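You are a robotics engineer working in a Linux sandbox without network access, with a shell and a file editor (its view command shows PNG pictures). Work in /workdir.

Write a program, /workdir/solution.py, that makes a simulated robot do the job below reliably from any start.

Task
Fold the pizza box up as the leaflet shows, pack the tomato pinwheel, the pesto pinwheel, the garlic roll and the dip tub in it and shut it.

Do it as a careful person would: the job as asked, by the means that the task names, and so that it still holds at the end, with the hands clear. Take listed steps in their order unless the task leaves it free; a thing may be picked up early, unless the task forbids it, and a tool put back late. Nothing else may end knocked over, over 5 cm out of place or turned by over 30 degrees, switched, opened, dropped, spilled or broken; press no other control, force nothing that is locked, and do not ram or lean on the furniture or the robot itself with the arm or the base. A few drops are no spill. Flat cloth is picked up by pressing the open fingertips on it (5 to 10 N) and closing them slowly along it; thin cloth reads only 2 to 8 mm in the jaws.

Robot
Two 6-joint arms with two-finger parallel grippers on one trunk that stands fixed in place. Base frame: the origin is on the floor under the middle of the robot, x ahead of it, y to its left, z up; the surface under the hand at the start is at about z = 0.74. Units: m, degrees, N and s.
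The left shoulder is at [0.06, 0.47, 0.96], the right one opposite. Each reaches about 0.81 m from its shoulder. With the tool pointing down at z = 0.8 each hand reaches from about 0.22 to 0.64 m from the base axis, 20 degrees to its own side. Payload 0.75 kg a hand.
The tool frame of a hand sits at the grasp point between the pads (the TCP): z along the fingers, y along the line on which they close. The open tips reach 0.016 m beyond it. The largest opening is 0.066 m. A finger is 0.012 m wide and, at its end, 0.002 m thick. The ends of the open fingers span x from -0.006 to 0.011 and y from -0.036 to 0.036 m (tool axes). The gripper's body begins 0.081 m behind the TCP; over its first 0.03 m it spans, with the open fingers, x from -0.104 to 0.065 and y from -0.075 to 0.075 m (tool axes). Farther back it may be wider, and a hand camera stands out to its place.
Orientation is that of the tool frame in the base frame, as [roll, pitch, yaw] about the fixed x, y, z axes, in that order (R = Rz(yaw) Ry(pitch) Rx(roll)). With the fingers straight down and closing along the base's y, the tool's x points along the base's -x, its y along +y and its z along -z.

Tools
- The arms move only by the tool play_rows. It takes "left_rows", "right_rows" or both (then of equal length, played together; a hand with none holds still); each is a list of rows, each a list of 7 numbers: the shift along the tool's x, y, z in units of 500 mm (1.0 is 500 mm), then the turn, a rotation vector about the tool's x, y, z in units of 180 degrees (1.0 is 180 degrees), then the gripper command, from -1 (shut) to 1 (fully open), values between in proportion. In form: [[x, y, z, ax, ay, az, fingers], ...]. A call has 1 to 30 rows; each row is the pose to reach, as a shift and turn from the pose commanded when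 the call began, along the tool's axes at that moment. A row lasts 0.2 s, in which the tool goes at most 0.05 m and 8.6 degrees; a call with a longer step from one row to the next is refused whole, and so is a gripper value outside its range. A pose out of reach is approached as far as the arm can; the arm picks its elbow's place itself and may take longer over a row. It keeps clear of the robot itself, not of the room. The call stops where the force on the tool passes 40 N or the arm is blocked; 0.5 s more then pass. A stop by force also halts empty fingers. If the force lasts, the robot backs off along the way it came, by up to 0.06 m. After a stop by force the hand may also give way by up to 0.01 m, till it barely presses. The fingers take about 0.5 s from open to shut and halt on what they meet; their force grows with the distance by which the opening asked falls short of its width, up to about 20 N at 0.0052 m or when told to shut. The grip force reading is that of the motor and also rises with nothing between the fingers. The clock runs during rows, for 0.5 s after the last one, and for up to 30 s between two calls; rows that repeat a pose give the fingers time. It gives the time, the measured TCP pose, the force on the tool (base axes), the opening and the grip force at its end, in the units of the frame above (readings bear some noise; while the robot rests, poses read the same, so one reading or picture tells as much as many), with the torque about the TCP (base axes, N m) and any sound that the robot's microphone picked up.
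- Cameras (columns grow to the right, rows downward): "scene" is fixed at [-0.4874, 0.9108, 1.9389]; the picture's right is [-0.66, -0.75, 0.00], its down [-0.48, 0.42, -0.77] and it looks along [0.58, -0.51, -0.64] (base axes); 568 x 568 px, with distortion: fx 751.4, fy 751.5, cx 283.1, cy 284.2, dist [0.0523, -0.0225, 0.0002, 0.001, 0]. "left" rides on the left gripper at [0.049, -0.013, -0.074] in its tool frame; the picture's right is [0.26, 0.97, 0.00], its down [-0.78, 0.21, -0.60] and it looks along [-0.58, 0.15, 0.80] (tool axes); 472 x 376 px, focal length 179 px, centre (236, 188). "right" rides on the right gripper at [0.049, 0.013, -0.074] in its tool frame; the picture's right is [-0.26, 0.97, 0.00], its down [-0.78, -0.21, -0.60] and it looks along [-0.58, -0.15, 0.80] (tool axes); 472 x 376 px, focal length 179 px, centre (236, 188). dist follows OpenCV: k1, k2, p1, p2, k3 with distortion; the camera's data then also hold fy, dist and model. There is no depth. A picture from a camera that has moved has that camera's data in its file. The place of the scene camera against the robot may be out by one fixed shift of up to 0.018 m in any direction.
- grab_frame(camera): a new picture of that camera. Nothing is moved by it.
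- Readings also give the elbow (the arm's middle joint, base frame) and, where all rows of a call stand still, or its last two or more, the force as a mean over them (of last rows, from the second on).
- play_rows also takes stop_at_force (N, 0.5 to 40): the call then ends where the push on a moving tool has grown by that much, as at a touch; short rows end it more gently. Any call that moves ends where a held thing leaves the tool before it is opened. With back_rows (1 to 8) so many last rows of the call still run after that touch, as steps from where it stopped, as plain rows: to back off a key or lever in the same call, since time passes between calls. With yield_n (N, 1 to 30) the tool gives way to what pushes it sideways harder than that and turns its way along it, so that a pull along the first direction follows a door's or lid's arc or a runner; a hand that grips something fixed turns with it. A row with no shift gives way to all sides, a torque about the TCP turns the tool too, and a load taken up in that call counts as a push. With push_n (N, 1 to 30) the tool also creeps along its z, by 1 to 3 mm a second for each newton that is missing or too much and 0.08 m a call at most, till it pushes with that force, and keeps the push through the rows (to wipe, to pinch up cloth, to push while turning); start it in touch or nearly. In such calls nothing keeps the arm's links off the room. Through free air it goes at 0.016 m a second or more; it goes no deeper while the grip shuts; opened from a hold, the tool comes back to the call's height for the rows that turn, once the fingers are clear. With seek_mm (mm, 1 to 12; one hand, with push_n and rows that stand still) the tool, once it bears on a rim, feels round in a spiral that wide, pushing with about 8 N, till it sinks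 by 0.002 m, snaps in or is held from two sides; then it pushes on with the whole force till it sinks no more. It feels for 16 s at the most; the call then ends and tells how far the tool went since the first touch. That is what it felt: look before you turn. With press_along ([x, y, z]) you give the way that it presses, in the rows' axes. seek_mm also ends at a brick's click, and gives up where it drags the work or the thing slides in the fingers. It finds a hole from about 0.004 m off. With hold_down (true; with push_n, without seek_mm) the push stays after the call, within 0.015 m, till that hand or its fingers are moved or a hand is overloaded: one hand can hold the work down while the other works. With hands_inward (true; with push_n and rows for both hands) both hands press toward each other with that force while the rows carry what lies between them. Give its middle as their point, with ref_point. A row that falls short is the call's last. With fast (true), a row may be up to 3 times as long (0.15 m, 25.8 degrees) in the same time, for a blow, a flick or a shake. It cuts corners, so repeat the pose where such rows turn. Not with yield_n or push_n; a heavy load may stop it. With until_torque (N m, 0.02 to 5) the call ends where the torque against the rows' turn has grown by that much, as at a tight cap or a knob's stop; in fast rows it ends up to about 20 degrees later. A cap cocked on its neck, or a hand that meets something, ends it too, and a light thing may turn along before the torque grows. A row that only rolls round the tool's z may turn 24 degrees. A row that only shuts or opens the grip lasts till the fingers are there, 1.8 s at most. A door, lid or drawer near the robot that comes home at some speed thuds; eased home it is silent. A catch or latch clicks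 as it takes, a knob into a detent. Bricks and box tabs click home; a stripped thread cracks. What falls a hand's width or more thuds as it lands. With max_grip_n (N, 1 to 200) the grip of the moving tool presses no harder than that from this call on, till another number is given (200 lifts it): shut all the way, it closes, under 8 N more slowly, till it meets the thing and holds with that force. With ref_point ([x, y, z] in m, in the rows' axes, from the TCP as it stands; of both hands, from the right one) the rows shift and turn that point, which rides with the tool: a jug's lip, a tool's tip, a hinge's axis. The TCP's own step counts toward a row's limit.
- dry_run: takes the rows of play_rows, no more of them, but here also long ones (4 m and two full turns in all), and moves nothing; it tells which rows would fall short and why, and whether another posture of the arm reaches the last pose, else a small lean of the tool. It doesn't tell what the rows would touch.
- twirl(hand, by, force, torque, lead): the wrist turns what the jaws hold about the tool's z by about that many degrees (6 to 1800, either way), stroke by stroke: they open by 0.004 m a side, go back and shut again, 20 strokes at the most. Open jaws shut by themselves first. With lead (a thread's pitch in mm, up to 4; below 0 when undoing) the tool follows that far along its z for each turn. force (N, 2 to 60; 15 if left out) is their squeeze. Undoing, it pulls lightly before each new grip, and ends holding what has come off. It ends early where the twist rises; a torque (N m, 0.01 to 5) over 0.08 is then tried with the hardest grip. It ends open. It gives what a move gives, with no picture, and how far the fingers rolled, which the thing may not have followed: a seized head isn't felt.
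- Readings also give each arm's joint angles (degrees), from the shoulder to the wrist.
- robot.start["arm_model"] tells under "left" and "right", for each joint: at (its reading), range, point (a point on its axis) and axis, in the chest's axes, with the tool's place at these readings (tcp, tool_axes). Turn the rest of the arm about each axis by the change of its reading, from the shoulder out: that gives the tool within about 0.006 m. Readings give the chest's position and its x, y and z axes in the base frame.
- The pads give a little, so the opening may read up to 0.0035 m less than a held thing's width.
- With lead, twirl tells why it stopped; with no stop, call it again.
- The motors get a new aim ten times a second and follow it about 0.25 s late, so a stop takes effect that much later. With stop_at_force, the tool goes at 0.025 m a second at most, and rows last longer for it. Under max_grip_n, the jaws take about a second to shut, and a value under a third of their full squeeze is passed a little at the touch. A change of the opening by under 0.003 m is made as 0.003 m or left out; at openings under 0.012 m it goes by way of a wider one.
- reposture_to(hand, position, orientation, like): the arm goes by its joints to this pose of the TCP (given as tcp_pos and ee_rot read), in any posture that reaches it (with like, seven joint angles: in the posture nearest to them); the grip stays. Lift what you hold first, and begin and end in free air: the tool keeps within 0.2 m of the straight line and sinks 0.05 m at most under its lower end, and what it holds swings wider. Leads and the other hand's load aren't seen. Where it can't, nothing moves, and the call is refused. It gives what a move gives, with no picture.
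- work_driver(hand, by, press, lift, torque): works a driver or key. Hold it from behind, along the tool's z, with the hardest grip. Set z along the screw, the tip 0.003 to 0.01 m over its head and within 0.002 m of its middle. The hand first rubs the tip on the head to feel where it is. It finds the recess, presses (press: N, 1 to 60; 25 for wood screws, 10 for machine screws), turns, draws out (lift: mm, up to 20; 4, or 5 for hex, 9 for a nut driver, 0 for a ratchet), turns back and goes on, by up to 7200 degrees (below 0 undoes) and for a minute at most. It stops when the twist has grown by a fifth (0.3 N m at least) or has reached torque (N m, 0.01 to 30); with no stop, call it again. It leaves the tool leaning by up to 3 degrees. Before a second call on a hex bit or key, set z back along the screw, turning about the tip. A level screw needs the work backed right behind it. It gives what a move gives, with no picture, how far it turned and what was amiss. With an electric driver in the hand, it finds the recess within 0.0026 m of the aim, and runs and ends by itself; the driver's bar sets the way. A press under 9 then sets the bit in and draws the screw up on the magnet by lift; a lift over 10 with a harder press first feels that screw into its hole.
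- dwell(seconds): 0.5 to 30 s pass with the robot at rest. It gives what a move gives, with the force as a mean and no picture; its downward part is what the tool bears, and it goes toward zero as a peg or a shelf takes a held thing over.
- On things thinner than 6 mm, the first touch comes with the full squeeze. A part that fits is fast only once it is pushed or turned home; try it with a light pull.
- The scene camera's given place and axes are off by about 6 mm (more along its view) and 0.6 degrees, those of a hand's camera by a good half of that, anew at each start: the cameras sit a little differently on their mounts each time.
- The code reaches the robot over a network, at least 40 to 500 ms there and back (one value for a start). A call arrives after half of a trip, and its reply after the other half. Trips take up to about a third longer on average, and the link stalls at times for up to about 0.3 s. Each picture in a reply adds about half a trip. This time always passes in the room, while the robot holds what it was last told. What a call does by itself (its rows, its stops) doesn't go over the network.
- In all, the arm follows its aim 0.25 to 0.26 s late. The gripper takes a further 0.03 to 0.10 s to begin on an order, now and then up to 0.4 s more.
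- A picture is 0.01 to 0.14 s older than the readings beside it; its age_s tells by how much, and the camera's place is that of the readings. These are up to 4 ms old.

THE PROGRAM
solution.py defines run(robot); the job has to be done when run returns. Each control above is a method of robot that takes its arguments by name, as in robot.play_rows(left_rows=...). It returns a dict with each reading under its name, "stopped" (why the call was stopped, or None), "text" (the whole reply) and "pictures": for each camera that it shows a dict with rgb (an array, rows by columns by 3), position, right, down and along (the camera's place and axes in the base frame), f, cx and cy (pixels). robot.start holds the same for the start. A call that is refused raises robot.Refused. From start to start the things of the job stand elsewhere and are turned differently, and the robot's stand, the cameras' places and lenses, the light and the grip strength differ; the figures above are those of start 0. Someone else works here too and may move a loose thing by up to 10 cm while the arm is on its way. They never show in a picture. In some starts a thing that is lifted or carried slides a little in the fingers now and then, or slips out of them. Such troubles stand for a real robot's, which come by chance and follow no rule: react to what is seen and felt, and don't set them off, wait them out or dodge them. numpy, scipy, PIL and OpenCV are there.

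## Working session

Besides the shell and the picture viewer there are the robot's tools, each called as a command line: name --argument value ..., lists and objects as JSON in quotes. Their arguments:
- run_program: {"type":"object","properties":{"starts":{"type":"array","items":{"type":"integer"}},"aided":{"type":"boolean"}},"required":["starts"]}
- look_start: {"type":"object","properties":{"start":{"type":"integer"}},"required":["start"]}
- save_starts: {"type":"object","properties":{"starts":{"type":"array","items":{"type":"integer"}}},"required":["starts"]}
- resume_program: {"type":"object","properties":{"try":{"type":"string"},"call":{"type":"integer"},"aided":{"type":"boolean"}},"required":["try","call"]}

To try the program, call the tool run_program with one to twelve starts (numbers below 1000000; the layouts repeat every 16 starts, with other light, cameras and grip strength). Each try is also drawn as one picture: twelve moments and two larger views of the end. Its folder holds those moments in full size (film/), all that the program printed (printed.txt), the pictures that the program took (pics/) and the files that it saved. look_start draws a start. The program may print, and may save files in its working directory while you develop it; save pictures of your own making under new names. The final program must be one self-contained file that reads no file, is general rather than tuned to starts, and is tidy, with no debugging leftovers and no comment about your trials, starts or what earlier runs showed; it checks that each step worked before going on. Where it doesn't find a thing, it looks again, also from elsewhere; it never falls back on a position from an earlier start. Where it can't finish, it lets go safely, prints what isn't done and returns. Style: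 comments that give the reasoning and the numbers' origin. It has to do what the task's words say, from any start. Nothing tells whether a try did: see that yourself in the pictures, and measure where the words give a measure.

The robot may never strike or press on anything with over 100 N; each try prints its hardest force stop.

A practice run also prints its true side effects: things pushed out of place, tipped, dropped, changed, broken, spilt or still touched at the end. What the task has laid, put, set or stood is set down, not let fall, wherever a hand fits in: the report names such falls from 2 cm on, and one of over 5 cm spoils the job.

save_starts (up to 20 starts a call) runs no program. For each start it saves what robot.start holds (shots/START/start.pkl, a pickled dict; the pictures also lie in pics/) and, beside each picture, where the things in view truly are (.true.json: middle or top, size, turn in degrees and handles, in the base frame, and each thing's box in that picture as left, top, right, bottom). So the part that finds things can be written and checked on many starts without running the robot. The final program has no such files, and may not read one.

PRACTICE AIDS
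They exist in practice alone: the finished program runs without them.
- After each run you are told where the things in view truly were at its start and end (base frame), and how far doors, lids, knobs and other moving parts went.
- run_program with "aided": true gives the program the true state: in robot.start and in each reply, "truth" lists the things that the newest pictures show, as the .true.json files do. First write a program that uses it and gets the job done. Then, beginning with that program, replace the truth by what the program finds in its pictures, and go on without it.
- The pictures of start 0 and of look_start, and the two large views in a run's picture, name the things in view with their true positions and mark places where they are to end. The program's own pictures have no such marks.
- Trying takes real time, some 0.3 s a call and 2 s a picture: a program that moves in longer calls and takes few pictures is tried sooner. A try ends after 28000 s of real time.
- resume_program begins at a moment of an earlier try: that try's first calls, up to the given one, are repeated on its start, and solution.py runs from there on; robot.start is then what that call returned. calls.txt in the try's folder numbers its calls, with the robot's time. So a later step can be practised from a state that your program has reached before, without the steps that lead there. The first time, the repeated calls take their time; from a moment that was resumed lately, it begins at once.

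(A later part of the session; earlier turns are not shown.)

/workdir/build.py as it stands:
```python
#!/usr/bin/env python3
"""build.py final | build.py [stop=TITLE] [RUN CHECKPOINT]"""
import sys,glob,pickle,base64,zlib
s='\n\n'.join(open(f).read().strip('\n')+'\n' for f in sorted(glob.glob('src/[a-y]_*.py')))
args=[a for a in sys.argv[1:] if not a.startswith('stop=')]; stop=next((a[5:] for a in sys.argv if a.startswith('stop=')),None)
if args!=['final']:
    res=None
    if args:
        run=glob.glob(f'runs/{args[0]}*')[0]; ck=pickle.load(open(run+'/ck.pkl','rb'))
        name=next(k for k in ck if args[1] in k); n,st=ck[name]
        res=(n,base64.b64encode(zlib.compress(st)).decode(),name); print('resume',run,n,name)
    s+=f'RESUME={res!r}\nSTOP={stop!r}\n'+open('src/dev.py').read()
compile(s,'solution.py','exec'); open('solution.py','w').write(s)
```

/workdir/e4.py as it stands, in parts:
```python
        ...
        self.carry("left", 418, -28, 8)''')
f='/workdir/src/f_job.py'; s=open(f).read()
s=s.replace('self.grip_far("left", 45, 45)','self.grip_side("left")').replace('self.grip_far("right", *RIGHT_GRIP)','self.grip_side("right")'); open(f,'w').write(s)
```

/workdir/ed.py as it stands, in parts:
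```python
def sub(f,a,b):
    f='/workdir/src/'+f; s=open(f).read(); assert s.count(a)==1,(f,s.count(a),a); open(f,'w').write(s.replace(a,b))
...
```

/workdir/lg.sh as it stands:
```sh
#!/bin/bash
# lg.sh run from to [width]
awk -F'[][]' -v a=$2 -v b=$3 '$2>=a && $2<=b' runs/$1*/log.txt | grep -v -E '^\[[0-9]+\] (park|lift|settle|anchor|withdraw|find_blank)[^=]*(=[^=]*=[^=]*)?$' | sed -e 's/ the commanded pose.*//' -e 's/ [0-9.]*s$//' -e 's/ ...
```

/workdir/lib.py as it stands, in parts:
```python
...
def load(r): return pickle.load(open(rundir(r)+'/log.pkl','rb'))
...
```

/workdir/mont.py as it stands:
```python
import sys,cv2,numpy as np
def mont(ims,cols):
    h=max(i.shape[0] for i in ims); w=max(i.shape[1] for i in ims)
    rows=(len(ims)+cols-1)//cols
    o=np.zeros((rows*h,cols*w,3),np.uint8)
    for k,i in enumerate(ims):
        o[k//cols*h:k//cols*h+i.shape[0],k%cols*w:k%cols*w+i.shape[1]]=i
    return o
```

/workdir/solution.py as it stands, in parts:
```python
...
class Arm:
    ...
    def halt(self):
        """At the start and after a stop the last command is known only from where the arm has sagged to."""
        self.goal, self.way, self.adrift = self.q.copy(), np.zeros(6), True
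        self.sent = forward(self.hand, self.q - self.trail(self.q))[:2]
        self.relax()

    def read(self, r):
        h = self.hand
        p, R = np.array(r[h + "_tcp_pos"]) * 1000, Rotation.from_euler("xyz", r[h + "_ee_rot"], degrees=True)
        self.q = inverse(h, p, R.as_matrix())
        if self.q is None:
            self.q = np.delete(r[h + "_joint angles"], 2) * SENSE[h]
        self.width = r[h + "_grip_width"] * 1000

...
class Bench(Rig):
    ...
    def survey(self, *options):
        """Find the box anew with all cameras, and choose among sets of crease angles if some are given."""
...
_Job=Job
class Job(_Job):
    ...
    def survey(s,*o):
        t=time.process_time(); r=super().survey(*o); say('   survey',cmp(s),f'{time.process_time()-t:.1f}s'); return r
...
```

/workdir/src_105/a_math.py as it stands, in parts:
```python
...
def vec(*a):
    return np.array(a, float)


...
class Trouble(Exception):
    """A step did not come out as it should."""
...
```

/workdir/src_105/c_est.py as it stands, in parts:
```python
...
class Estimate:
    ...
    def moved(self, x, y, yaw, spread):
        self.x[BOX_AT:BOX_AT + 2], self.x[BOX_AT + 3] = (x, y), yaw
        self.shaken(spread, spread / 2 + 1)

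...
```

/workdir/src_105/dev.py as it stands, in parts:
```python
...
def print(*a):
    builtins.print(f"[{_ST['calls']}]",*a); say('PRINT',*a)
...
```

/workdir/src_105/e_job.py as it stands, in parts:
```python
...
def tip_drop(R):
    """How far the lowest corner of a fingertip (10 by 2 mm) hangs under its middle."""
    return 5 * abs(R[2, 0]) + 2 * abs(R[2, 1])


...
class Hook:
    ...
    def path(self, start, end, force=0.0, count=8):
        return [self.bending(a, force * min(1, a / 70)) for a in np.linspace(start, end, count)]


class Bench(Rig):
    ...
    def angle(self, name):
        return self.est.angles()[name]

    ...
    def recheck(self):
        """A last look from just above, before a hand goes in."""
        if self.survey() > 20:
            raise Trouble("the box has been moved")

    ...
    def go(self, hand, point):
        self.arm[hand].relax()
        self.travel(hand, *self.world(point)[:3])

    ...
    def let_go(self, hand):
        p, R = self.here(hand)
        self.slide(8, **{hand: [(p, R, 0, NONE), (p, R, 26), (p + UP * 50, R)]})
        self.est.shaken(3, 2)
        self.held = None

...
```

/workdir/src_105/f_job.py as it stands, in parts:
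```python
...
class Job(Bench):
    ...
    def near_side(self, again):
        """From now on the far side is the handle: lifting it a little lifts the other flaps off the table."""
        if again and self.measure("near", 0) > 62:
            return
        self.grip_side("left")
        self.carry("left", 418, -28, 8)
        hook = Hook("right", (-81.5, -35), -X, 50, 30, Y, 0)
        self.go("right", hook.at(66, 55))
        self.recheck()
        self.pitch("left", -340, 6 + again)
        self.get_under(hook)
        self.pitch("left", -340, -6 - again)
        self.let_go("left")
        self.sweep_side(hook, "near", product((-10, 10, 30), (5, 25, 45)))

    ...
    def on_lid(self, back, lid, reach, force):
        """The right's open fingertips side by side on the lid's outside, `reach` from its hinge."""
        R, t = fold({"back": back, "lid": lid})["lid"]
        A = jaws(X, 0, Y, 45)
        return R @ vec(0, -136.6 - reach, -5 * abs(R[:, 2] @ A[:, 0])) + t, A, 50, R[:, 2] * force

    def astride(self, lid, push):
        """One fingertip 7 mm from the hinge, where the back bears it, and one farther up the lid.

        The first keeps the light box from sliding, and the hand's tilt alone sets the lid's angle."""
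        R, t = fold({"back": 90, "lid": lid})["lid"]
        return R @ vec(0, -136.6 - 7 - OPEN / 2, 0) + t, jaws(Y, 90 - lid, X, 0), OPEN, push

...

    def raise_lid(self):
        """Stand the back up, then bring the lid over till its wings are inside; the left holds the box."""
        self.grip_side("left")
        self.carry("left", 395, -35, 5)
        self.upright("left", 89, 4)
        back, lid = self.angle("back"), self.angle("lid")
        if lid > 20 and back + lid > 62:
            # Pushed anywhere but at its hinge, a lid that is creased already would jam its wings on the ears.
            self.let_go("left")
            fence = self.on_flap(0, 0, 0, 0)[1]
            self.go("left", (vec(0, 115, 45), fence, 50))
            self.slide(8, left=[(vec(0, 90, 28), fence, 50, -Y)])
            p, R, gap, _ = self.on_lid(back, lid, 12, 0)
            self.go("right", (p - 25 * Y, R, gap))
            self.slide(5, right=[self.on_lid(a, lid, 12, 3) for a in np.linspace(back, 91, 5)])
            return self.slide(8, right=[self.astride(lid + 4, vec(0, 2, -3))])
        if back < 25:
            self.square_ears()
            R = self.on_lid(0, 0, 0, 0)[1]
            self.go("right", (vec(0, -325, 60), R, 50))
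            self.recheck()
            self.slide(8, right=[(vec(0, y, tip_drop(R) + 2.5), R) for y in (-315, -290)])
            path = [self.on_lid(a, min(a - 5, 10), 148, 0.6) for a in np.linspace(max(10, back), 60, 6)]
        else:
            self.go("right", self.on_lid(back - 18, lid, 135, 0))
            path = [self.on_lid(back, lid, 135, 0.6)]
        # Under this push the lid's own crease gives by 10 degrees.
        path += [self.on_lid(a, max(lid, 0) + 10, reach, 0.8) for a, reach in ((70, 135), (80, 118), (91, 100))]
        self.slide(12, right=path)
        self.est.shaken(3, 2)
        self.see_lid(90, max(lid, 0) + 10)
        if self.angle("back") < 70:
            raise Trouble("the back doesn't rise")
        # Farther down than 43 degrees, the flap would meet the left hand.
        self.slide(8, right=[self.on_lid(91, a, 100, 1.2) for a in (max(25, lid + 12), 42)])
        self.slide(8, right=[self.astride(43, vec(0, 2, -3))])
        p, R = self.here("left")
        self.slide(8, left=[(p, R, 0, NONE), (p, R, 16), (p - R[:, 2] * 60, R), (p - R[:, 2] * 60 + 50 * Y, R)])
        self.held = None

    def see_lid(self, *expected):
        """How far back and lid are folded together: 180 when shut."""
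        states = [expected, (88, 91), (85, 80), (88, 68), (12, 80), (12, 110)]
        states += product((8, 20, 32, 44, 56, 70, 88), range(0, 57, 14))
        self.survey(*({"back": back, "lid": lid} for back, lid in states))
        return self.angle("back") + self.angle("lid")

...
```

run_program --starts '[1321]' --aided true

```text
start 1321: the program ran to its end; ended at 916 s after 413 calls; force stops 0; side effects: none; picture: runs/107_start1321/film.png
truly, at the start (base frame, m): pizza box middle [0.394, -0.04, 0.741], turned 166.0 degrees; tomato pinwheel middle [0.487, 0.24, 0.764], turned -57.0 degrees; pizza box inside top [0.393, -0.042, 0.743], turned 166.0 degrees; pesto pinwheel middle [0.543, 0.307, 0.764], turned 73.0 degrees; garlic roll middle [0.607, 0.247, 0.767], turned -87.0 degrees; dip tub middle [0.661, 0.314, 0.767], turned -87.0 degrees; pizza box right side middle [0.29, -0.014, 0.741], turned to -0.0 degrees (shut 90.0, open 0.0); pizza box back wall middle [0.366, -0.148, 0.741], turned to -0.0 degrees (shut 90.0, open 0.0); pizza box right back ear middle [0.263, -0.122, 0.741], turned to 0.0 degrees (shut 90.0, open 0.0); pizza box front wall middle [0.421, 0.068, 0.741], turned to -0.0 degrees (shut 90.0, open 0.0); pizza box left side middle [0.497, -0.066, 0.741], turned to -0.0 degrees (shut 90.0, open 0.0); pizza box right front ear middle [0.318, 0.095, 0.741], turned to -0.0 degrees (shut 90.0, open 0.0); pizza box left back ear middle [0.469, -0.174, 0.741], turned to 0.0 degrees (shut 90.0, open 0.0); pizza box wall top middle [0.428, 0.096, 0.741], turned to -0.0 degrees (shut 90.0, open 0.0); pizza box lid middle [0.34, -0.251, 0.741], turned to -0.0 degrees (shut 90.0, open 0.0); pizza box right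 lid wing middle [0.246, -0.231, 0.741], turned to 0.0 degrees (shut 90.0, open 0.0)
truly, at the end (base frame, m): pizza box middle [0.39, -0.019, 0.741], turned -176.0 degrees; pizza box back wall middle [0.397, -0.106, 0.767], turned to 87.7 degrees (shut 90.0, open 0.0); serving board middle [0.573, 0.277, 0.746], turned -87.0 degrees; pizza box wall top middle [0.384, 0.065, 0.792], turned to 88.4 degrees (shut 90.0, open 0.0); pizza box front wall middle [0.384, 0.068, 0.767], turned to 89.4 degrees (shut 90.0, open 0.0); pizza box inner wall middle [0.384, 0.061, 0.767], turned to 90.8 degrees (shut 90.0, open 0.0); pizza box right lid wing middle [0.316, -0.028, 0.771], turned to 97.5 degrees (shut 90.0, open 0.0); pizza box right side middle [0.309, -0.025, 0.767], turned to 89.4 degrees (shut 90.0, open 0.0); pizza box lid middle [0.391, -0.026, 0.791], turned to 92.9 degrees (shut 90.0, open 0.0)
truly, parts that move: pizza box right side turns from 90 (shut) to 0 (open) degrees: -0 at the start, -4.8 to 144.7 on the way, 89.4 at the end; pizza box back wall turns from 90 (shut) to 0 (open) degrees: -0 at the start, -0.7 to 90.6 on the way, 87.7 at the end; pizza box right back ear turns from 90 (shut) to 0 (open) degrees: 0 at the start, -22.6 to 172 on the way, 92 at the end; pizza box front wall turns from 90 (shut) to 0 (open) degrees: -0 at the start, -0 to 90.8 on the way, 89.4 at the end; pizza box left side turns from 90 (shut) to 0 (open) degrees: -0 at the start, -0 to 140.6 on the way, 89.4 at the end; pizza box right front ear turns from 90 (shut) to 0 (open) degrees: -0 at the start, -22.7 to 156 on the way, 89.6 at the end; pizza box left back ear turns from 90 (shut) to 0 (open) degrees: 0 at the start, -12.4 to 172 on the way, 91.8 at the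 end; pizza box wall top turns from 90 (shut) to 0 (open) degrees: -0 at the start, -0 to 96 on the way, 88.4 at the end
[413] The box is folded, packed and shut.
```

```bash
cd /workdir && cat > t40.py <<'EOF'
import json,glob,os,numpy as np
np.set_printoptions(precision=0,suppress=True)
for run,lo in (('106_start1321',380),('107_start1321',370)):
    print(run)
    for f in sorted(glob.glob(f'runs/{run}/pics/*_right.json')):
        n=int(os.path.basename(f)[:3])
        if n<lo or n>465: continue
        j=json.load(open(f)); k=json.load(open(f.replace(f'{n:03d}_right',f'{n-1:03d}_left')))
        print(n,'R',np.array(j['position'])*1000,np.array(j['along'])*100,' L',np.array(k['position'])*1000,np.array(k['along'])*100)
EOF
python3 t40.py; ./lg.sh 107 362 413 190
```

```text
106_start1321
383 R [ 243. -479.  985.] [ 43.  72. -54.]  L [415. 125. 898.] [ 51. -55. -66.]
400 R [ 243. -479.  985.] [ 43.  72. -54.]  L [521. 176. 847.] [-10. -98. -19.]
407 R [ 397. -237.  879.] [  5.  87. -49.]  L [446. 110. 807.] [ 20. -96. -18.]
413 R [ 412. -450.  832.] [  5.  99. -15.]  L [446. 110. 807.] [ 20. -96. -17.]
418 R [ 392. -198.  920.] [  4.  99. -16.]  L [448. 112. 807.] [ 20. -96. -18.]
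425 R [ 243. -477.  984.] [ 43.  73. -54.]  L [246. 477. 985.] [ 43. -72. -55.]
428 R [ 243. -477.  984.] [ 43.  73. -54.]  L [246. 477. 985.] [ 43. -72. -55.]
432 R [ 242. -477.  983.] [ 43.  73. -54.]  L [452. 118. 847.] [ 19. -96. -18.]
439 R [ 396. -238.  881.] [  5.  87. -50.]  L [445. 112. 807.] [ 20. -96. -18.]
445 R [ 420. -454.  831.] [  4.  99. -15.]  L [444. 112. 808.] [ 20. -96. -18.]
450 R [ 395. -201.  921.] [  3.  99. -16.]  L [444. 112. 808.] [ 20. -96. -18.]
457 R [ 245. -478.  984.] [ 43.  73. -54.]  L [247. 479. 984.] [ 43. -72. -55.]
460 R [ 244. -478.  984.] [ 43.  73. -54.]  L [246. 479. 983.] [ 43. -72. -55.]
464 R [ 244. -478.  984.] [ 43.  73. -54.]  L [447. 118. 848.] [ 20. -96. -18.]
107_start1321
370 R [ 243. -479.  986.] [ 43.  72. -54.]  L [348.  -0. 908.] [ 45.  43. -79.]
384 R [ 243. -479.  986.] [ 44.  72. -53.]  L [415. 126. 900.] [ 51. -55. -66.]
401 R [ 243. -479.  986.] [ 44.  72. -53.]  L [520. 178. 843.] [-11. -97. -20.]
408 R [ 396. -236.  882.] [  5.  87. -49.]  L [445. 111. 806.] [ 20. -96. -18.]
414 R [ 415. -448.  832.] [  5.  99. -14.]  L [444. 111. 807.] [ 20. -96. -18.]
419 R [ 392. -197.  920.] [  4.  99. -16.]  L [445. 112. 807.] [ 20. -96. -18.]
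427 R [ 349. -109.  895.] [ 54.  23. -81.]  L [356. 193. 872.] [ 19. -98.  -9.]
437 R [ 348. -107.  894.] [ 55.  24. -80.]  L [354. 200. 847.] [ 19. -98.  -8.]
442 R [ 351. -107.  958.] [ 55.  24. -80.]  L [354. 200. 848.] [ 19. -98.  -8.]
[362] pack l2 w=55.4 F=8 pizza=[420,63,741,-13] 
[363] pack l8 w=64.0 F=5 
[364] == done packing the dip tub t 814.4 front=89 top=88 inner=91 back=8 flap=66 far=89 ffe=90 fbe=93 fw=95 near=89 nfe=90 nbe=93 nw=98
[365] pinch<grip_side l15 w=39.0 F=6  
[368]    survey est [425.1  58.7 -13.8] err [ 8.1 -7.3 -0.8] fw=91/95 nw=94/98
[369] pinch<grip_side l12 w=1.8 F=10 pizza=[424,66,742,-15] 
[370] carry<raise_lid l13 w=1.8 F=12 pizza=[392,-26,742,4] 
[371] upright<raise_lid l2 w=1.8 F=11  
[372] square_ears<raise_lid r17 w=65.5 F=8  
[375]    survey est [393.6 -26.4   4.9] err [ 2.6 -0.4 -0.1] fw=91/95 nw=94/98
[376] square_ears<raise_lid r14 w=65.5 F=10 nbe=109 fbe=107 
[377] square_ears<raise_lid r10 w=65.5 F=5 nbe=94 fbe=93 
[378] raise_lid<shut r18 w=49.7 F=5  
[381]    survey est [393.3 -26.5   5. ] err [ 3.3 -0.5 -0. ] fw=91/95 nw=94/98
[382] raise_lid<shut r11 w=49.7 F=9  
[383] raise_lid<shut r29 w=49.7 F=9 back=90 lid=10 
[386]    survey est [392.6 -24.5   4.4] err [ 2.6 -0.5  0.4] lid=6/10 flap=69/66 fw=91/95 nw=94/98
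[387] raise_lid<shut r8 w=49.7 F=10 lid=42 
[388] raise_lid<shut r19 w=65.5 F=5  
[389] raise_lid<shut l17 w=15.9 F=10  
[390] tuck<<genexpr> r9 w=65.5 F=13 lid=66 
[391] tuck<<genexpr> l6 w=49.9 F=8  
[394]    survey est [392.3 -22.4   4.7] err [2.3 0.6 0.7] fw=91/95 nw=94/98
[395] tuck<<genexpr> l16 w=49.9 F=10 pizza=[390,-22,741,5] flap=117 
[396] tuck<<genexpr> l6 w=49.9 F=3 r6 w=65.5 F=17 lid=72 
[397] tuck<<genexpr> l4 w=49.9 F=3 r4 w=65.5 F=18 lid=77 
[398] tuck<<genexpr> l3 w=49.9 F=9 r3 w=65.5 F=20 lid=80 flap=112 
[399] tuck<<genexpr> l7 w=49.9 F=9 flap=96 
[400] tuck<<genexpr> r9 w=65.8 F=19 lid=91 flap=90 
[401] tuck<<genexpr> r12 w=65.3 F=9 flap=87 
[404]    survey est [392.4 -21.    4.7] err [ 2.4 -2.   0.7] lid=89/93 fw=91/95 nw=94/98
[406] shut  
[409]    survey est [392.7 -18.6   4.6] err [2.7 0.4 0.6] fw=91/95 nw=94/98
[409] == done shutting the lid t 898.4 front=89 top=88 inner=91 back=88 lid=93 flap=87 far=89 ffe=90 fbe=92 fw=95 near=89 nfe=90 nbe=92 nw=98
[413] PRINT The box is folded, packed and shut.
```

```bash
cd /workdir && python3 - <<'EOF'
import cv2,numpy as np
from mont import mont
ims=[]
for r,n in (('106',413),('107',414),('106',418),('106',450),('107',419),('106',479)):
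    im=cv2.imread(f'runs/{r}_start1321/pics/{n}_right.png'); cv2.putText(im,f'{r} {n}',(5,20),0,0.7,(0,255,255),2); ims.append(im)
for r,n in (('106',448),('107',417),('106',477)):
    im=cv2.imread(f'runs/{r}_start1321/pics/{n}_scene.png'); im=cv2.resize(im[230:420,140:378],(472,376),interpolation=cv2.INTER_CUBIC); cv2.putText(im,f'{r} {n}',(5,20),0,0.7,(0,255,255),2); ims.append(im)
cv2.imwrite('v/pv.png',mont(ims,3))
EOF
```

```text
(no output)
```

View /workdir/v/pv.png

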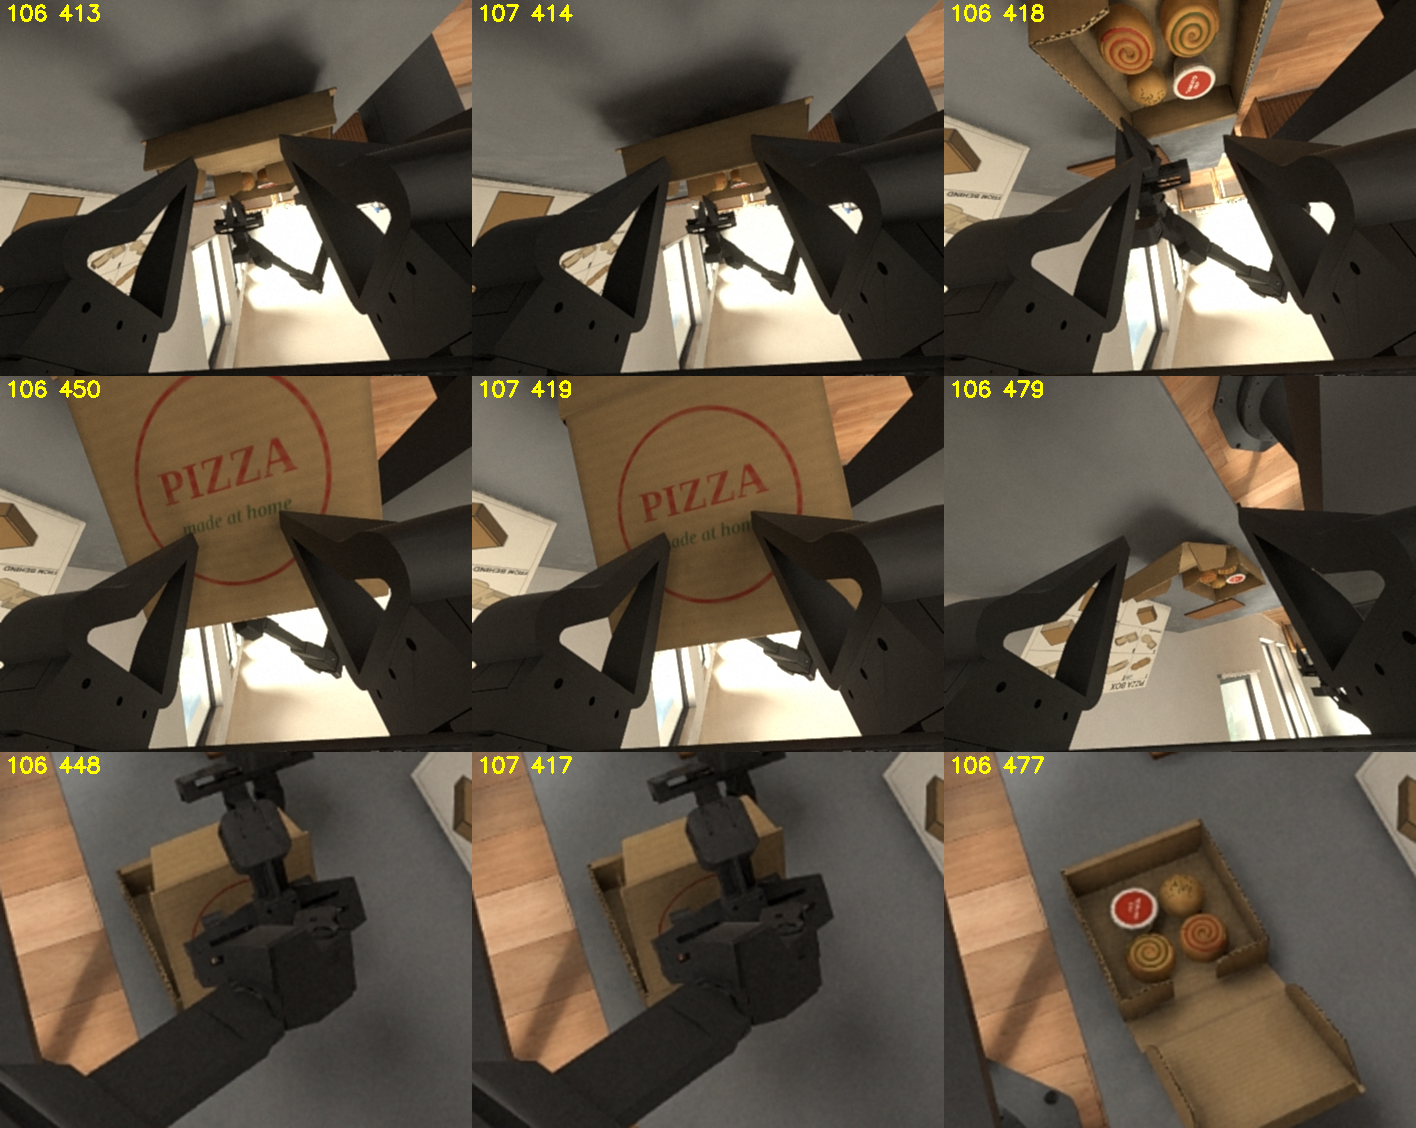

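```bash
cd /workdir && sed -n '360,370p' runs/106_start1321/calls.txt && python3 build.py 107 "dip tub" && cat >> solution.py <<'EOF'
_restore=restore
def restore(rig):
    _restore(rig); _ST['calls']=363
    for a in rig.arm.values(): a.read(rig.robot.start); a.halt()
    rig.survey()
_slide=_Job.slide
def slide(s,step,rest=0,options=None,**paths):
    if inspect.currentframe().f_back.f_code.co_name=='raise_lid' and len(paths.get('right',[]))>2:
        for p in paths['right']: _slide(s,step,right=[p])
    else: _slide(s,step,rest,options,**paths)
_Job.slide=slide
EOF
```

```text
360 803.3 s play_rows
361 805.5 s play_rows
362 807.9 s play_rows
363 808.1 s grab_frame
364 812.1 s play_rows
365 812.3 s grab_frame
366 812.6 s grab_frame
367 813.0 s grab_frame
368 816.9 s play_rows
369 820.2 s play_rows
370 821.3 s play_rows
resume runs/107_start1321 364 packing the dip tub
```

resume_program --try "106_start1321" --call 363 --aided true

```text
start 1321: the program ran to its end; ended at 919 s after 62 calls; force stops 0; side effects: none; picture: runs/108_start1321/film.png
truly, at the start (base frame, m): pizza box middle [0.394, -0.04, 0.741], turned 166.0 degrees; tomato pinwheel middle [0.487, 0.24, 0.764], turned -57.0 degrees; pizza box inside top [0.393, -0.042, 0.743], turned 166.0 degrees; pesto pinwheel middle [0.543, 0.307, 0.764], turned 73.0 degrees; garlic roll middle [0.607, 0.247, 0.767], turned -87.0 degrees; dip tub middle [0.661, 0.314, 0.767], turned -87.0 degrees; pizza box right side middle [0.29, -0.014, 0.741], turned to -0.0 degrees (shut 90.0, open 0.0); pizza box back wall middle [0.366, -0.148, 0.741], turned to -0.0 degrees (shut 90.0, open 0.0); pizza box right back ear middle [0.263, -0.122, 0.741], turned to 0.0 degrees (shut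 90.0, open 0.0); pizza box front wall middle [0.421, 0.068, 0.741], turned to -0.0 degrees (shut 90.0, open 0.0); pizza box left side middle [0.497, -0.066, 0.741], turned to -0.0 degrees (shut 90.0, open 0.0); pizza box right front ear middle [0.318, 0.095, 0.741], turned to -0.0 degrees (shut 90.0, open 0.0); pizza box left back ear middle [0.469, -0.174, 0.741], turned to 0.0 degrees (shut 90.0, open 0.0); pizza box wall top middle [0.428, 0.096, 0.741], turned to -0.0 degrees (shut 90.0, open 0.0); pizza box lid middle [0.34, -0.251, 0.741], turned to -0.0 degrees (shut 90.0, open 0.0); pizza box right lid wing middle [0.246, -0.231, 0.741], turned to 0.0 degrees (shut 90.0, open 0.0)
truly, at the end (base frame, m): pizza box middle [0.39, -0.025, 0.741], turned -176.0 degrees; pizza box back wall middle [0.396, -0.113, 0.767], turned to 87.7 degrees (shut 90.0, open 0.0); serving board middle [0.573, 0.277, 0.746], turned -87.0 degrees; pizza box wall top middle [0.383, 0.058, 0.792], turned to 90.1 degrees (shut 90.0, open 0.0); pizza box front wall middle [0.383, 0.061, 0.767], turned to 89.4 degrees (shut 90.0, open 0.0); pizza box inner wall middle [0.384, 0.054, 0.767], turned to 89.0 degrees (shut 90.0, open 0.0); pizza box right lid wing middle [0.316, -0.035, 0.771], turned to 97.0 degrees (shut 90.0, open 0.0); pizza box right side middle [0.308, -0.032, 0.767], turned to 89.5 degrees (shut 90.0, open 0.0); pizza box lid middle [0.39, -0.032, 0.79], turned to 93.4 degrees (shut 90.0, open 0.0)
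truly, parts that move: pizza box right side turns from 90 (shut) to 0 (open) degrees: -0 at the start, -5 to 143.2 on the way, 89.5 at the end; pizza box back wall turns from 90 (shut) to 0 (open) degrees: -0 at the start, -1.6 to 90.6 on the way, 87.7 at the end; pizza box right back ear turns from 90 (shut) to 0 (open) degrees: 0 at the start, -18.4 to 172 on the way, 91.5 at the end; pizza box front wall turns from 90 (shut) to 0 (open) degrees: -0 at the start, -0 to 91.3 on the way, 89.4 at the end; pizza box left side turns from 90 (shut) to 0 (open) degrees: -0 at the start, -0 to 141.2 on the way, 89.5 at the end; pizza box right front ear turns from 90 (shut) to 0 (open) degrees: -0 at the start, -18.4 to 155.5 on the way, 89.6 at the end; pizza box left back ear turns from 90 (shut) to 0 (open) degrees: 0 at the start, -13.3 to 172 on the way, 90.9 at the end; pizza box wall top turns from 90 (shut) to 0 (open) degrees: -0 at the start, -0 to 96.9 on the way, 90.1 at the end
[425] The box is folded, packed and shut.
```

```bash
cd /workdir && ./lg.sh 108 360 520 190
```

```text
[364] survey<survey pizza=[419,63,741,-12] top=90 inner=89 nfe=90 near=89 front=89 ffe=90 far=90 nbe=93 fbe=93 back=8 
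[366] survey<survey flap=61 nw=97 
[366]    survey est [421.3  61.7 -12.1] err [ 2.3 -1.3 -0.1] flap=69/61 nw=94/97
[368] pinch<grip_side l15 w=38.7 F=3  
[371]    survey est [421.5  61.9 -12.1] err [ 2.5 -1.1 -0.1] flap=69/61 nw=94/97
[372] pinch<grip_side l12 w=1.8 F=10  
[373] carry<raise_lid l13 w=1.8 F=11 pizza=[393,-32,742,4] 
[374] upright<raise_lid l2 w=1.8 F=9  
[376] square_ears<raise_lid r17 w=65.8 F=10 fw=92 
[379]    survey est [394.6 -33.    5.1] err [ 2.6 -0.   0.1] flap=69/61 nw=94/97
[380] square_ears<raise_lid r14 w=65.8 F=10 nbe=110 fbe=107 
[381] square_ears<raise_lid r10 w=65.8 F=6 nbe=94 fbe=93 
[382] raise_lid<shut r18 w=49.9 F=4  
[385]    survey est [394.3 -33.1   5.2] err [ 3.3 -0.1  0.2] flap=69/61 nw=94/97
[386] raise_lid<shut r11 w=49.9 F=9  
[387] raise_lid<shut r4 w=50.2 F=10  
[388] raise_lid<shut r4 w=49.9 F=5 lid=6 
[389] raise_lid<shut r3 w=49.9 F=6 lid=9 
[390] raise_lid<shut r3 w=49.9 F=6  
[391] raise_lid<shut r3 w=49.9 F=6  
[392] raise_lid<shut r3 w=49.9 F=5  
[393] raise_lid<shut r3 w=49.9 F=9 back=67 
[394] raise_lid<shut r3 w=49.9 F=9 back=78 
[395] raise_lid<shut r3 w=49.9 F=9 back=90 
[398]    survey est [393.6 -31.7   4.6] err [ 2.6 -0.7  0.6] flap=69/61 nw=94/97
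[399] raise_lid<shut r8 w=49.9 F=9 lid=42 
[400] raise_lid<shut r19 w=65.8 F=6  
[401] raise_lid<shut l17 w=15.9 F=10  
[402] tuck<<genexpr> r9 w=66.0 F=13 lid=66 
[403] tuck<<genexpr> l5 w=49.9 F=9  
[406] survey<survey 
[406]    survey est [391.9 -28.7   4.7] err [1.9 0.3 0.7] lid=63/66 flap=67/61 nw=94/97
[407] tuck<<genexpr> l15 w=49.9 F=10 pizza=[390,-28,741,5] flap=117 
[408] tuck<<genexpr> l6 w=49.9 F=5 r6 w=66.0 F=16 lid=72 
[409] tuck<<genexpr> l4 w=49.9 F=3 r4 w=66.0 F=18 lid=77 
[410] tuck<<genexpr> l3 w=49.9 F=9 r3 w=66.0 F=18 flap=113 lid=80 
[411] tuck<<genexpr> l7 w=49.9 F=9 flap=96 
[412] tuck<<genexpr> r9 w=66.0 F=16 flap=89 lid=91 
[413] tuck<<genexpr> r12 w=65.8 F=11 flap=86 
[416]    survey est [392.2 -27.3   4.7] err [ 2.2 -2.3  0.7] nw=94/97
[418] shut  
[421]    survey est [392.1 -25.5   4.7] err [ 2.1 -0.5  0.7] nw=94/97
[421] == done shutting the lid t 900.6 front=89 top=90 inner=89 back=88 lid=93 flap=86 far=90 ffe=90 fbe=91 fw=92 near=90 nfe=90 nbe=92 nw=97
[425] PRINT The box is folded, packed and shut.
```

```bash
cd /workdir && cat > solution.py <<'EOF'
def run(robot):
    T={}
    for c in ('scene','left','right'):
        d=robot.grab_frame(camera=c)
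        for t in d.get('truth',[]): T[t['name']]=t
    print({k.replace('pizza box ',''):t['now'] for k,t in T.items() if 'now' in t}, T['pizza box']['centre'])
    print({k:v for k,v in robot.start.items() if k.startswith('right')})
EOF
```

```text
(no output)
```

resume_program --try "106_start1321" --call 381 --aided true

```text
start 1321: the program ran to its end; ended at 842 s after 3 calls; force stops 0; side effects: pizza box flap is still touched; pizza box left side is still touched; picture: runs/109_start1321/film.png
truly, at the start (base frame, m): pizza box middle [0.394, -0.04, 0.741], turned 166.0 degrees; tomato pinwheel middle [0.487, 0.24, 0.764], turned -57.0 degrees; pizza box inside top [0.393, -0.042, 0.743], turned 166.0 degrees; pesto pinwheel middle [0.543, 0.307, 0.764], turned 73.0 degrees; garlic roll middle [0.607, 0.247, 0.767], turned -87.0 degrees; dip tub middle [0.661, 0.314, 0.767], turned -87.0 degrees; pizza box right side middle [0.29, -0.014, 0.741], turned to -0.0 degrees (shut 90.0, open 0.0); pizza box back wall middle [0.366, -0.148, 0.741], turned to -0.0 degrees (shut 90.0, open 0.0); pizza box right back ear middle [0.263, -0.122, 0.741], turned to 0.0 degrees (shut 90.0, open 0.0); pizza box front wall middle [0.421, 0.068, 0.741], turned to -0.0 degrees (shut 90.0, open 0.0); pizza box left side middle [0.497, -0.066, 0.741], turned to -0.0 degrees (shut 90.0, open 0.0); pizza box right front ear middle [0.318, 0.095, 0.741], turned to -0.0 degrees (shut 90.0, open 0.0); pizza box left back ear middle [0.469, -0.174, 0.741], turned to 0.0 degrees (shut 90.0, open 0.0); pizza box wall top middle [0.428, 0.096, 0.741], turned to -0.0 degrees (shut 90.0, open 0.0); pizza box lid middle [0.34, -0.251, 0.741], turned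 to -0.0 degrees (shut 90.0, open 0.0); pizza box right lid wing middle [0.246, -0.231, 0.741], turned to 0.0 degrees (shut 90.0, open 0.0)
truly, at the end (base frame, m): pizza box middle [0.4, -0.017, 0.741], turned -177.0 degrees; tomato pinwheel middle [0.433, -0.049, 0.755], turned -70.0 degrees; pizza box inside top [0.401, -0.019, 0.743], turned -177.0 degrees; pesto pinwheel middle [0.371, -0.05, 0.755], turned 140.0 degrees; garlic roll middle [0.43, 0.01, 0.758], turned -106.0 degrees; dip tub middle [0.373, 0.004, 0.758], turned -114.0 degrees; pizza box lid flap middle [0.418, -0.302, 0.746], turned to 29.4 degrees (shut 90.0, open 0.0); pizza box left side middle [0.482, -0.012, 0.767], turned to 89.5 degrees (shut 90.0, open 0.0); pizza box wall top middle [0.395, 0.066, 0.792], turned to 90.2 degrees (shut 90.0, open 0.0); pizza box inner wall middle [0.396, 0.062, 0.767], turned to 89.0 degrees (shut 90.0, open 0.0); pizza box front wall middle [0.395, 0.069, 0.767], turned to 89.4 degrees (shut 90.0, open 0.0); pizza box lid middle [0.412, -0.204, 0.764], turned to -80.2 degrees (shut 90.0, open 0.0); pizza box left back ear middle [0.459, -0.095, 0.767], turned to 93.4 degrees (shut 90.0, open 0.0); pizza box right lid wing middle [0.338, -0.217, 0.781], turned to 97.1 degrees (shut 90.0, open 0.0); pizza box left lid wing middle [0.489, -0.208, 0.782], turned to 91.7 degrees (shut 90.0, open 0.0); pizza box back wall middle [0.406, -0.115, 0.764], turned to 64.1 degrees (shut 90.0, open 0.0)
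truly, parts that move: pizza box right side turns from 90 (shut) to 0 (open) degrees: -0 at the start, -0 to 89.2 on the way, 89.2 at the end; pizza box back wall turns from 90 (shut) to 0 (open) degrees: -0 at the start, -0 to 64.1 on the way, 64.1 at the end; pizza box right back ear turns from 90 (shut) to 0 (open) degrees: 0 at the start, 0 to 109.6 on the way, 93.9 at the end; pizza box front wall turns from 90 (shut) to 0 (open) degrees: -0 at the start, -0 to 89.4 on the way, 89.4 at the end; pizza box left side turns from 90 (shut) to 0 (open) degrees: -0 at the start, -0 to 89.9 on the way, 89.5 at the end; pizza box right front ear turns from 90 (shut) to 0 (open) degrees: -0 at the start, -0 to -0 on the way, -0 at the end; pizza box left back ear turns from 90 (shut) to 0 (open) degrees: 0 at the start, 0 to 107.2 on the way, 93.4 at the end; pizza box wall top turns from 90 (shut) to 0 (open) degrees: -0 at the start, -0 to 90.3 on the way, 90.2 at the end
{'lid flap': 29.4, 'left side': 89.5, 'wall top': 90.2, 'inner wall': 89.0, 'front wall': 89.4, 'lid': -80.0, 'left back ear': 93.4, 'right lid wing': 97.1, 'left lid wing': 91.7, 'back wall': 64.0} [0.401, -0.017, 0.741]
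{'right_tcp_pos': [0.4198, -0.3322, 0.7662], 'right_ee_rot': [-178.5, 45.6, -83.3], 'right_force': [6.8, -7.0, -1.9], 'right_torque': [0.04, 0.06, 0.16], 'right_grip_width': 0.0502, 'right_grip_force': 1.7, 'right_joint angles': [-0.7, 36.0, 0.0, 114.7, 60.6, 54.7, -144.9], 'right_elbow': [0.285, -0.4732, 1.168], "right joints allow a turn about the tool's z of": [320.0, -30.0]}
```

resume_program --try "106_start1321" --call 382 --aided true

```text
start 1321: the program ran to its end; ended at 849 s after 3 calls; force stops 0; side effects: pizza box left side is still touched; picture: runs/110_start1321/film.png
truly, at the start (base frame, m): pizza box middle [0.394, -0.04, 0.741], turned 166.0 degrees; tomato pinwheel middle [0.487, 0.24, 0.764], turned -57.0 degrees; pizza box inside top [0.393, -0.042, 0.743], turned 166.0 degrees; pesto pinwheel middle [0.543, 0.307, 0.764], turned 73.0 degrees; garlic roll middle [0.607, 0.247, 0.767], turned -87.0 degrees; dip tub middle [0.661, 0.314, 0.767], turned -87.0 degrees; pizza box right side middle [0.29, -0.014, 0.741], turned to -0.0 degrees (shut 90.0, open 0.0); pizza box back wall middle [0.366, -0.148, 0.741], turned to -0.0 degrees (shut 90.0, open 0.0); pizza box right back ear middle [0.263, -0.122, 0.741], turned to 0.0 degrees (shut 90.0, open 0.0); pizza box front wall middle [0.421, 0.068, 0.741], turned to -0.0 degrees (shut 90.0, open 0.0); pizza box left side middle [0.497, -0.066, 0.741], turned to -0.0 degrees (shut 90.0, open 0.0); pizza box right front ear middle [0.318, 0.095, 0.741], turned to -0.0 degrees (shut 90.0, open 0.0); pizza box left back ear middle [0.469, -0.174, 0.741], turned to 0.0 degrees (shut 90.0, open 0.0); pizza box wall top middle [0.428, 0.096, 0.741], turned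 to -0.0 degrees (shut 90.0, open 0.0); pizza box lid middle [0.34, -0.251, 0.741], turned to -0.0 degrees (shut 90.0, open 0.0); pizza box right lid wing middle [0.246, -0.231, 0.741], turned to 0.0 degrees (shut 90.0, open 0.0)
truly, at the end (base frame, m): pizza box middle [0.393, -0.026, 0.741], turned -176.0 degrees; tomato pinwheel middle [0.426, -0.058, 0.755], turned -70.0 degrees; pizza box inside top [0.393, -0.028, 0.743], turned -176.0 degrees; pesto pinwheel middle [0.364, -0.06, 0.755], turned 141.0 degrees; garlic roll middle [0.422, 0.001, 0.758], turned -106.0 degrees; dip tub middle [0.365, -0.005, 0.758], turned -114.0 degrees; pizza box left side middle [0.474, -0.02, 0.767], turned to 89.5 degrees (shut 90.0, open 0.0); pizza box wall top middle [0.387, 0.057, 0.792], turned to 90.2 degrees (shut 90.0, open 0.0); pizza box inner wall middle [0.387, 0.053, 0.767], turned to 89.0 degrees (shut 90.0, open 0.0); pizza box front wall middle [0.387, 0.061, 0.767], turned to 89.4 degrees (shut 90.0, open 0.0); pizza box left back ear middle [0.452, -0.104, 0.767], turned to 93.3 degrees (shut 90.0, open 0.0); pizza box right front ear middle [0.334, 0.053, 0.767], turned to 89.6 degrees (shut 90.0, open 0.0); pizza box right back ear middle [0.345, -0.111, 0.767], turned to 93.8 degrees (shut 90.0, open 0.0); pizza box back wall middle [0.401, -0.137, 0.748], turned to 16.1 degrees (shut 90.0, open 0.0); pizza box right side middle [0.311, -0.032, 0.767], turned to 89.2 degrees (shut 90.0, open 0.0); pizza box lid middle [0.408, -0.241, 0.768], turned to -7.5 degrees (shut 90.0, open 0.0)
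truly, parts that move: pizza box right side turns from 90 (shut) to 0 (open) degrees: -0 at the start, -0 to 89.2 on the way, 89.2 at the end; pizza box back wall turns from 90 (shut) to 0 (open) degrees: -0 at the start, -0 to 63.4 on the way, 16.1 at the end; pizza box right back ear turns from 90 (shut) to 0 (open) degrees: 0 at the start, 0 to 93.8 on the way, 93.8 at the end; pizza box front wall turns from 90 (shut) to 0 (open) degrees: -0 at the start, -0 to 89.4 on the way, 89.4 at the end; pizza box left side turns from 90 (shut) to 0 (open) degrees: -0 at the start, -0 to 89.5 on the way, 89.5 at the end; pizza box right front ear turns from 90 (shut) to 0 (open) degrees: -0 at the start, -0 to 89.6 on the way, 89.6 at the end; pizza box left back ear turns from 90 (shut) to 0 (open) degrees: 0 at the start, 0 to 93.4 on the way, 93.3 at the end; pizza box wall top turns from 90 (shut) to 0 (open) degrees: -0 at the start, -0 to 90.2 on the way, 90.2 at the end
{'left side': 89.5, 'wall top': 90.2, 'inner wall': 89.0, 'front wall': 89.4, 'left back ear': 93.3, 'right back ear': 93.8, 'back wall': 16.1, 'right side': 89.2, 'lid': -7.5, 'right lid wing': 97.1, 'right front ear': 89.6} [0.393, -0.026, 0.741]
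{'right_tcp_pos': [0.3946, -0.1103, 0.9027], 'right_ee_rot': [179.5, 45.0, -83.9], 'right_force': [-6.4, -4.9, 1.0], 'right_torque': [-0.05, 0.09, 0.18], 'right_grip_width': 0.0499, 'right_grip_force': 0.2, 'right_joint angles': [32.0, 22.1, 0.0, 102.8, 57.4, 49.4, -101.4], 'right_elbow': [0.203, -0.3812, 1.216], "right joints allow a turn about the tool's z of": [270.0, -70.0]}
```

resume_program --try "106_start1321" --call 414 --aided true

```text
start 1321: the program ran to its end; ended at 910 s after 3 calls; force stops 0; side effects: pizza box lid is still touched; pizza box left side is still touched; picture: runs/111_start1321/film.png
truly, at the start (base frame, m): pizza box middle [0.394, -0.04, 0.741], turned 166.0 degrees; tomato pinwheel middle [0.487, 0.24, 0.764], turned -57.0 degrees; pizza box inside top [0.393, -0.042, 0.743], turned 166.0 degrees; pesto pinwheel middle [0.543, 0.307, 0.764], turned 73.0 degrees; garlic roll middle [0.607, 0.247, 0.767], turned -87.0 degrees; dip tub middle [0.661, 0.314, 0.767], turned -87.0 degrees; pizza box right side middle [0.29, -0.014, 0.741], turned to -0.0 degrees (shut 90.0, open 0.0); pizza box back wall middle [0.366, -0.148, 0.741], turned to -0.0 degrees (shut 90.0, open 0.0); pizza box right back ear middle [0.263, -0.122, 0.741], turned to 0.0 degrees (shut 90.0, open 0.0); pizza box front wall middle [0.421, 0.068, 0.741], turned to -0.0 degrees (shut 90.0, open 0.0); pizza box left side middle [0.497, -0.066, 0.741], turned to -0.0 degrees (shut 90.0, open 0.0); pizza box right front ear middle [0.318, 0.095, 0.741], turned to -0.0 degrees (shut 90.0, open 0.0); pizza box left back ear middle [0.469, -0.174, 0.741], turned to 0.0 degrees (shut 90.0, open 0.0); pizza box wall top middle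 [0.428, 0.096, 0.741], turned to -0.0 degrees (shut 90.0, open 0.0); pizza box lid middle [0.34, -0.251, 0.741], turned to -0.0 degrees (shut 90.0, open 0.0); pizza box right lid wing middle [0.246, -0.231, 0.741], turned to 0.0 degrees (shut 90.0, open 0.0)
truly, at the end (base frame, m): pizza box middle [0.39, -0.03, 0.742], turned -175.0 degrees; tomato pinwheel middle [0.423, -0.062, 0.756], turned -69.0 degrees; pesto pinwheel middle [0.362, -0.064, 0.755], turned 142.0 degrees; pizza box lid middle [0.396, -0.108, 0.865], turned to 42.8 degrees (shut 90.0, open 0.0); pizza box left side middle [0.472, -0.023, 0.768], turned to 89.2 degrees (shut 90.0, open 0.0); pizza box lid flap middle [0.392, -0.06, 0.944], turned to 62.1 degrees (shut 90.0, open 0.0); pizza box wall top middle [0.383, 0.053, 0.792], turned to 90.2 degrees (shut 90.0, open 0.0); pizza box inner wall middle [0.383, 0.049, 0.767], turned to 89.0 degrees (shut 90.0, open 0.0); pizza box left lid wing middle [0.471, -0.082, 0.862], turned to 91.6 degrees (shut 90.0, open 0.0); pizza box right lid wing middle [0.32, -0.095, 0.861], turned to 97.1 degrees (shut 90.0, open 0.0); pizza box front wall middle [0.383, 0.056, 0.767], turned to 89.4 degrees (shut 90.0, open 0.0); pizza box back wall middle [0.399, -0.126, 0.765], turned to 67.3 degrees (shut 90.0, open 0.0); pizza box left back ear middle [0.451, -0.107, 0.768], turned to 93.4 degrees (shut 90.0, open 0.0); pizza box right back ear middle [0.344, -0.116, 0.767], turned to 93.9 degrees (shut 90.0, open 0.0); pizza box right side middle [0.309, -0.037, 0.767], turned to 89.2 degrees (shut 90.0, open 0.0); serving board middle [0.573, 0.277, 0.746], turned -87.0 degrees
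truly, parts that move: pizza box right side turns from 90 (shut) to 0 (open) degrees: -0 at the start, -0 to 89.2 on the way, 89.2 at the end; pizza box back wall turns from 90 (shut) to 0 (open) degrees: -0 at the start, -0 to 67.3 on the way, 67.3 at the end; pizza box right back ear turns from 90 (shut) to 0 (open) degrees: 0 at the start, 0 to 109.5 on the way, 93.9 at the end; pizza box front wall turns from 90 (shut) to 0 (open) degrees: -0 at the start, -0 to 89.4 on the way, 89.4 at the end; pizza box left side turns from 90 (shut) to 0 (open) degrees: -0 at the start, -0 to 89.5 on the way, 89.2 at the end; pizza box right front ear turns from 90 (shut) to 0 (open) degrees: -0 at the start, -0 to -0 on the way, -0 at the end; pizza box left back ear turns from 90 (shut) to 0 (open) degrees: 0 at the start, 0 to 106.9 on the way, 93.4 at the end; pizza box wall top turns from 90 (shut) to 0 (open) degrees: -0 at the start, -0 to 90.2 on the way, 90.2 at the end
{'lid': 42.8, 'left side': 89.2, 'lid flap': 62.1, 'wall top': 90.2, 'right lid wing': 97.1, 'inner wall': 89.0, 'left lid wing': 91.6, 'front wall': 89.4, 'back wall': 67.3, 'left back ear': 93.4, 'right back ear': 93.9, 'right side': 89.2} [0.39, -0.03, 0.742]
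{'right_tcp_pos': [0.3966, -0.1139, 0.9036], 'right_ee_rot': [179.8, 45.1, -83.1], 'right_force': [-6.4, -5.7, 1.3], 'right_torque': [-0.05, 0.07, 0.17], 'right_grip_width': 0.0499, 'right_grip_force': 0.2, 'right_joint angles': [31.3, 22.1, 0.0, 102.6, 57.2, 50.2, -102.2], 'right_elbow': [0.204, -0.3832, 1.216], "right joints allow a turn about the tool's z of": [270.0, -70.0]}
```

```bash
cd /workdir && cat ed.py && python3 - <<'EOF'
from ed import *
f='src/f_job.py'
s=open(f).read()
print('raise_lid' in s)
sub(f,'''            self.go("right", (vec(0, -325, 60), R, 50))
            self.recheck()
            self.slide(8, right=[(vec(0, y, tip_drop(R) + 2.5), R) for y in (-315, -290)])
''','''            # The flap's edge stands out to y = -326 at most; the hand comes down well behind it.
            self.go("right", (vec(0, -355, 90), R, 50))
            self.recheck()
            self.slide(8, right=[(vec(0, y, tip_drop(R) + 2.5), R) for y in (-335, -290)])
''')
sub(f,'''            # Pushed anywhere but at its hinge, a lid that is creased already would jam its wings on the ears.
            self.let_go("left")
''','''            self.let_go("left")
''')
sub(f,'''            self.slide(5, right=[self.on_lid(a, lid, 12, 3) for a in np.linspace(back, 91, 5)])
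            return self.slide(8, right=[self.astride(lid + 4, vec(0, 2, -3))])
''','''            return self.push_hinge(back, lid, lid + 4)
''')
sub(f,'''        self.see_lid(90, max(lid, 0) + 10)
        if self.angle("back") < 70:
            raise Trouble("the back doesn't rise")
        # Farther down than 43 degrees, the flap would meet the left hand.
        self.slide(8, right=[self.on_lid(91, a, 100, 1.2) for a in (max(25, lid + 12), 42)])
        self.slide(8, right=[self.astride(43, vec(0, 2, -3))])
''','''        if self.see_lid(90, max(lid, 0) + 10) < 80:
            raise Trouble("the lid doesn't rise")
        # Farther down than 43 degrees, the flap would meet the left hand.
        if self.angle("back") < 80:
            self.push_hinge(self.angle("back"), self.angle("lid"), 43)
        else:
            self.slide(8, right=[self.on_lid(91, a, 100, 1.2) for a in (max(25, lid + 12), 42)])
            self.slide(8, right=[self.astride(43, vec(0, 2, -3))])
''')
sub(f,'''    def raise_lid(self):
''','''    def push_hinge(self, back, lid, to):
        """Pushed anywhere else, a lid that is creased already gives way before the back and jams on the ears."""
        self.slide(5, right=[self.on_lid(a, lid, 12, 3) for a in np.linspace(back, 91, 5)])
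        self.slide(8, right=[self.astride(to, vec(0, 2, -3))])

    def raise_lid(self):
''')
EOF
python3 build.py 107 "dip tub" && cat >> solution.py <<'EOF'
_restore=restore
def restore(rig):
    _restore(rig); _ST['calls']=385
    for a in rig.arm.values(): a.read(rig.robot.start); a.halt()
    rig.arm['left'].gap=0; rig.arm['right'].gap=50
    rig.est.moved(395,-30,5,3)
_shut=_Job.shut
def shut(s,again):
    if not again: raise Trouble('hack')
    _shut(s,again)
_Job.shut=shut
EOF
```

```text
def sub(f,a,b):
    f='/workdir/src/'+f; s=open(f).read(); assert s.count(a)==1,(f,s.count(a),a); open(f,'w').write(s.replace(a,b))
def cut(f,a,b,new):
    "replace from the start of a up to (not including) b"
    f='/workdir/src/'+f; s=open(f).read(); assert s.count(a)==1,(f,s.count(a),a); i=s.index(a); j=s.index(b,i+1); open(f,'w').write(s[:i]+new+s[j:])
True
resume runs/107_start1321 364 packing the dip tubTraceback (most recent call last):
  File "<stdin>", line 5, in <module>
  File "/workdir/ed.py", line 2, in sub
    f='/workdir/src/'+f; s=open(f).read(); assert s.count(a)==1,(f,s.count(a),a); open(f,'w').write(s.replace(a,b))
                           ~~~~^^^
FileNotFoundError: [Errno 2] No such file or directory: '/workdir/src/src/f_job.py'
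```

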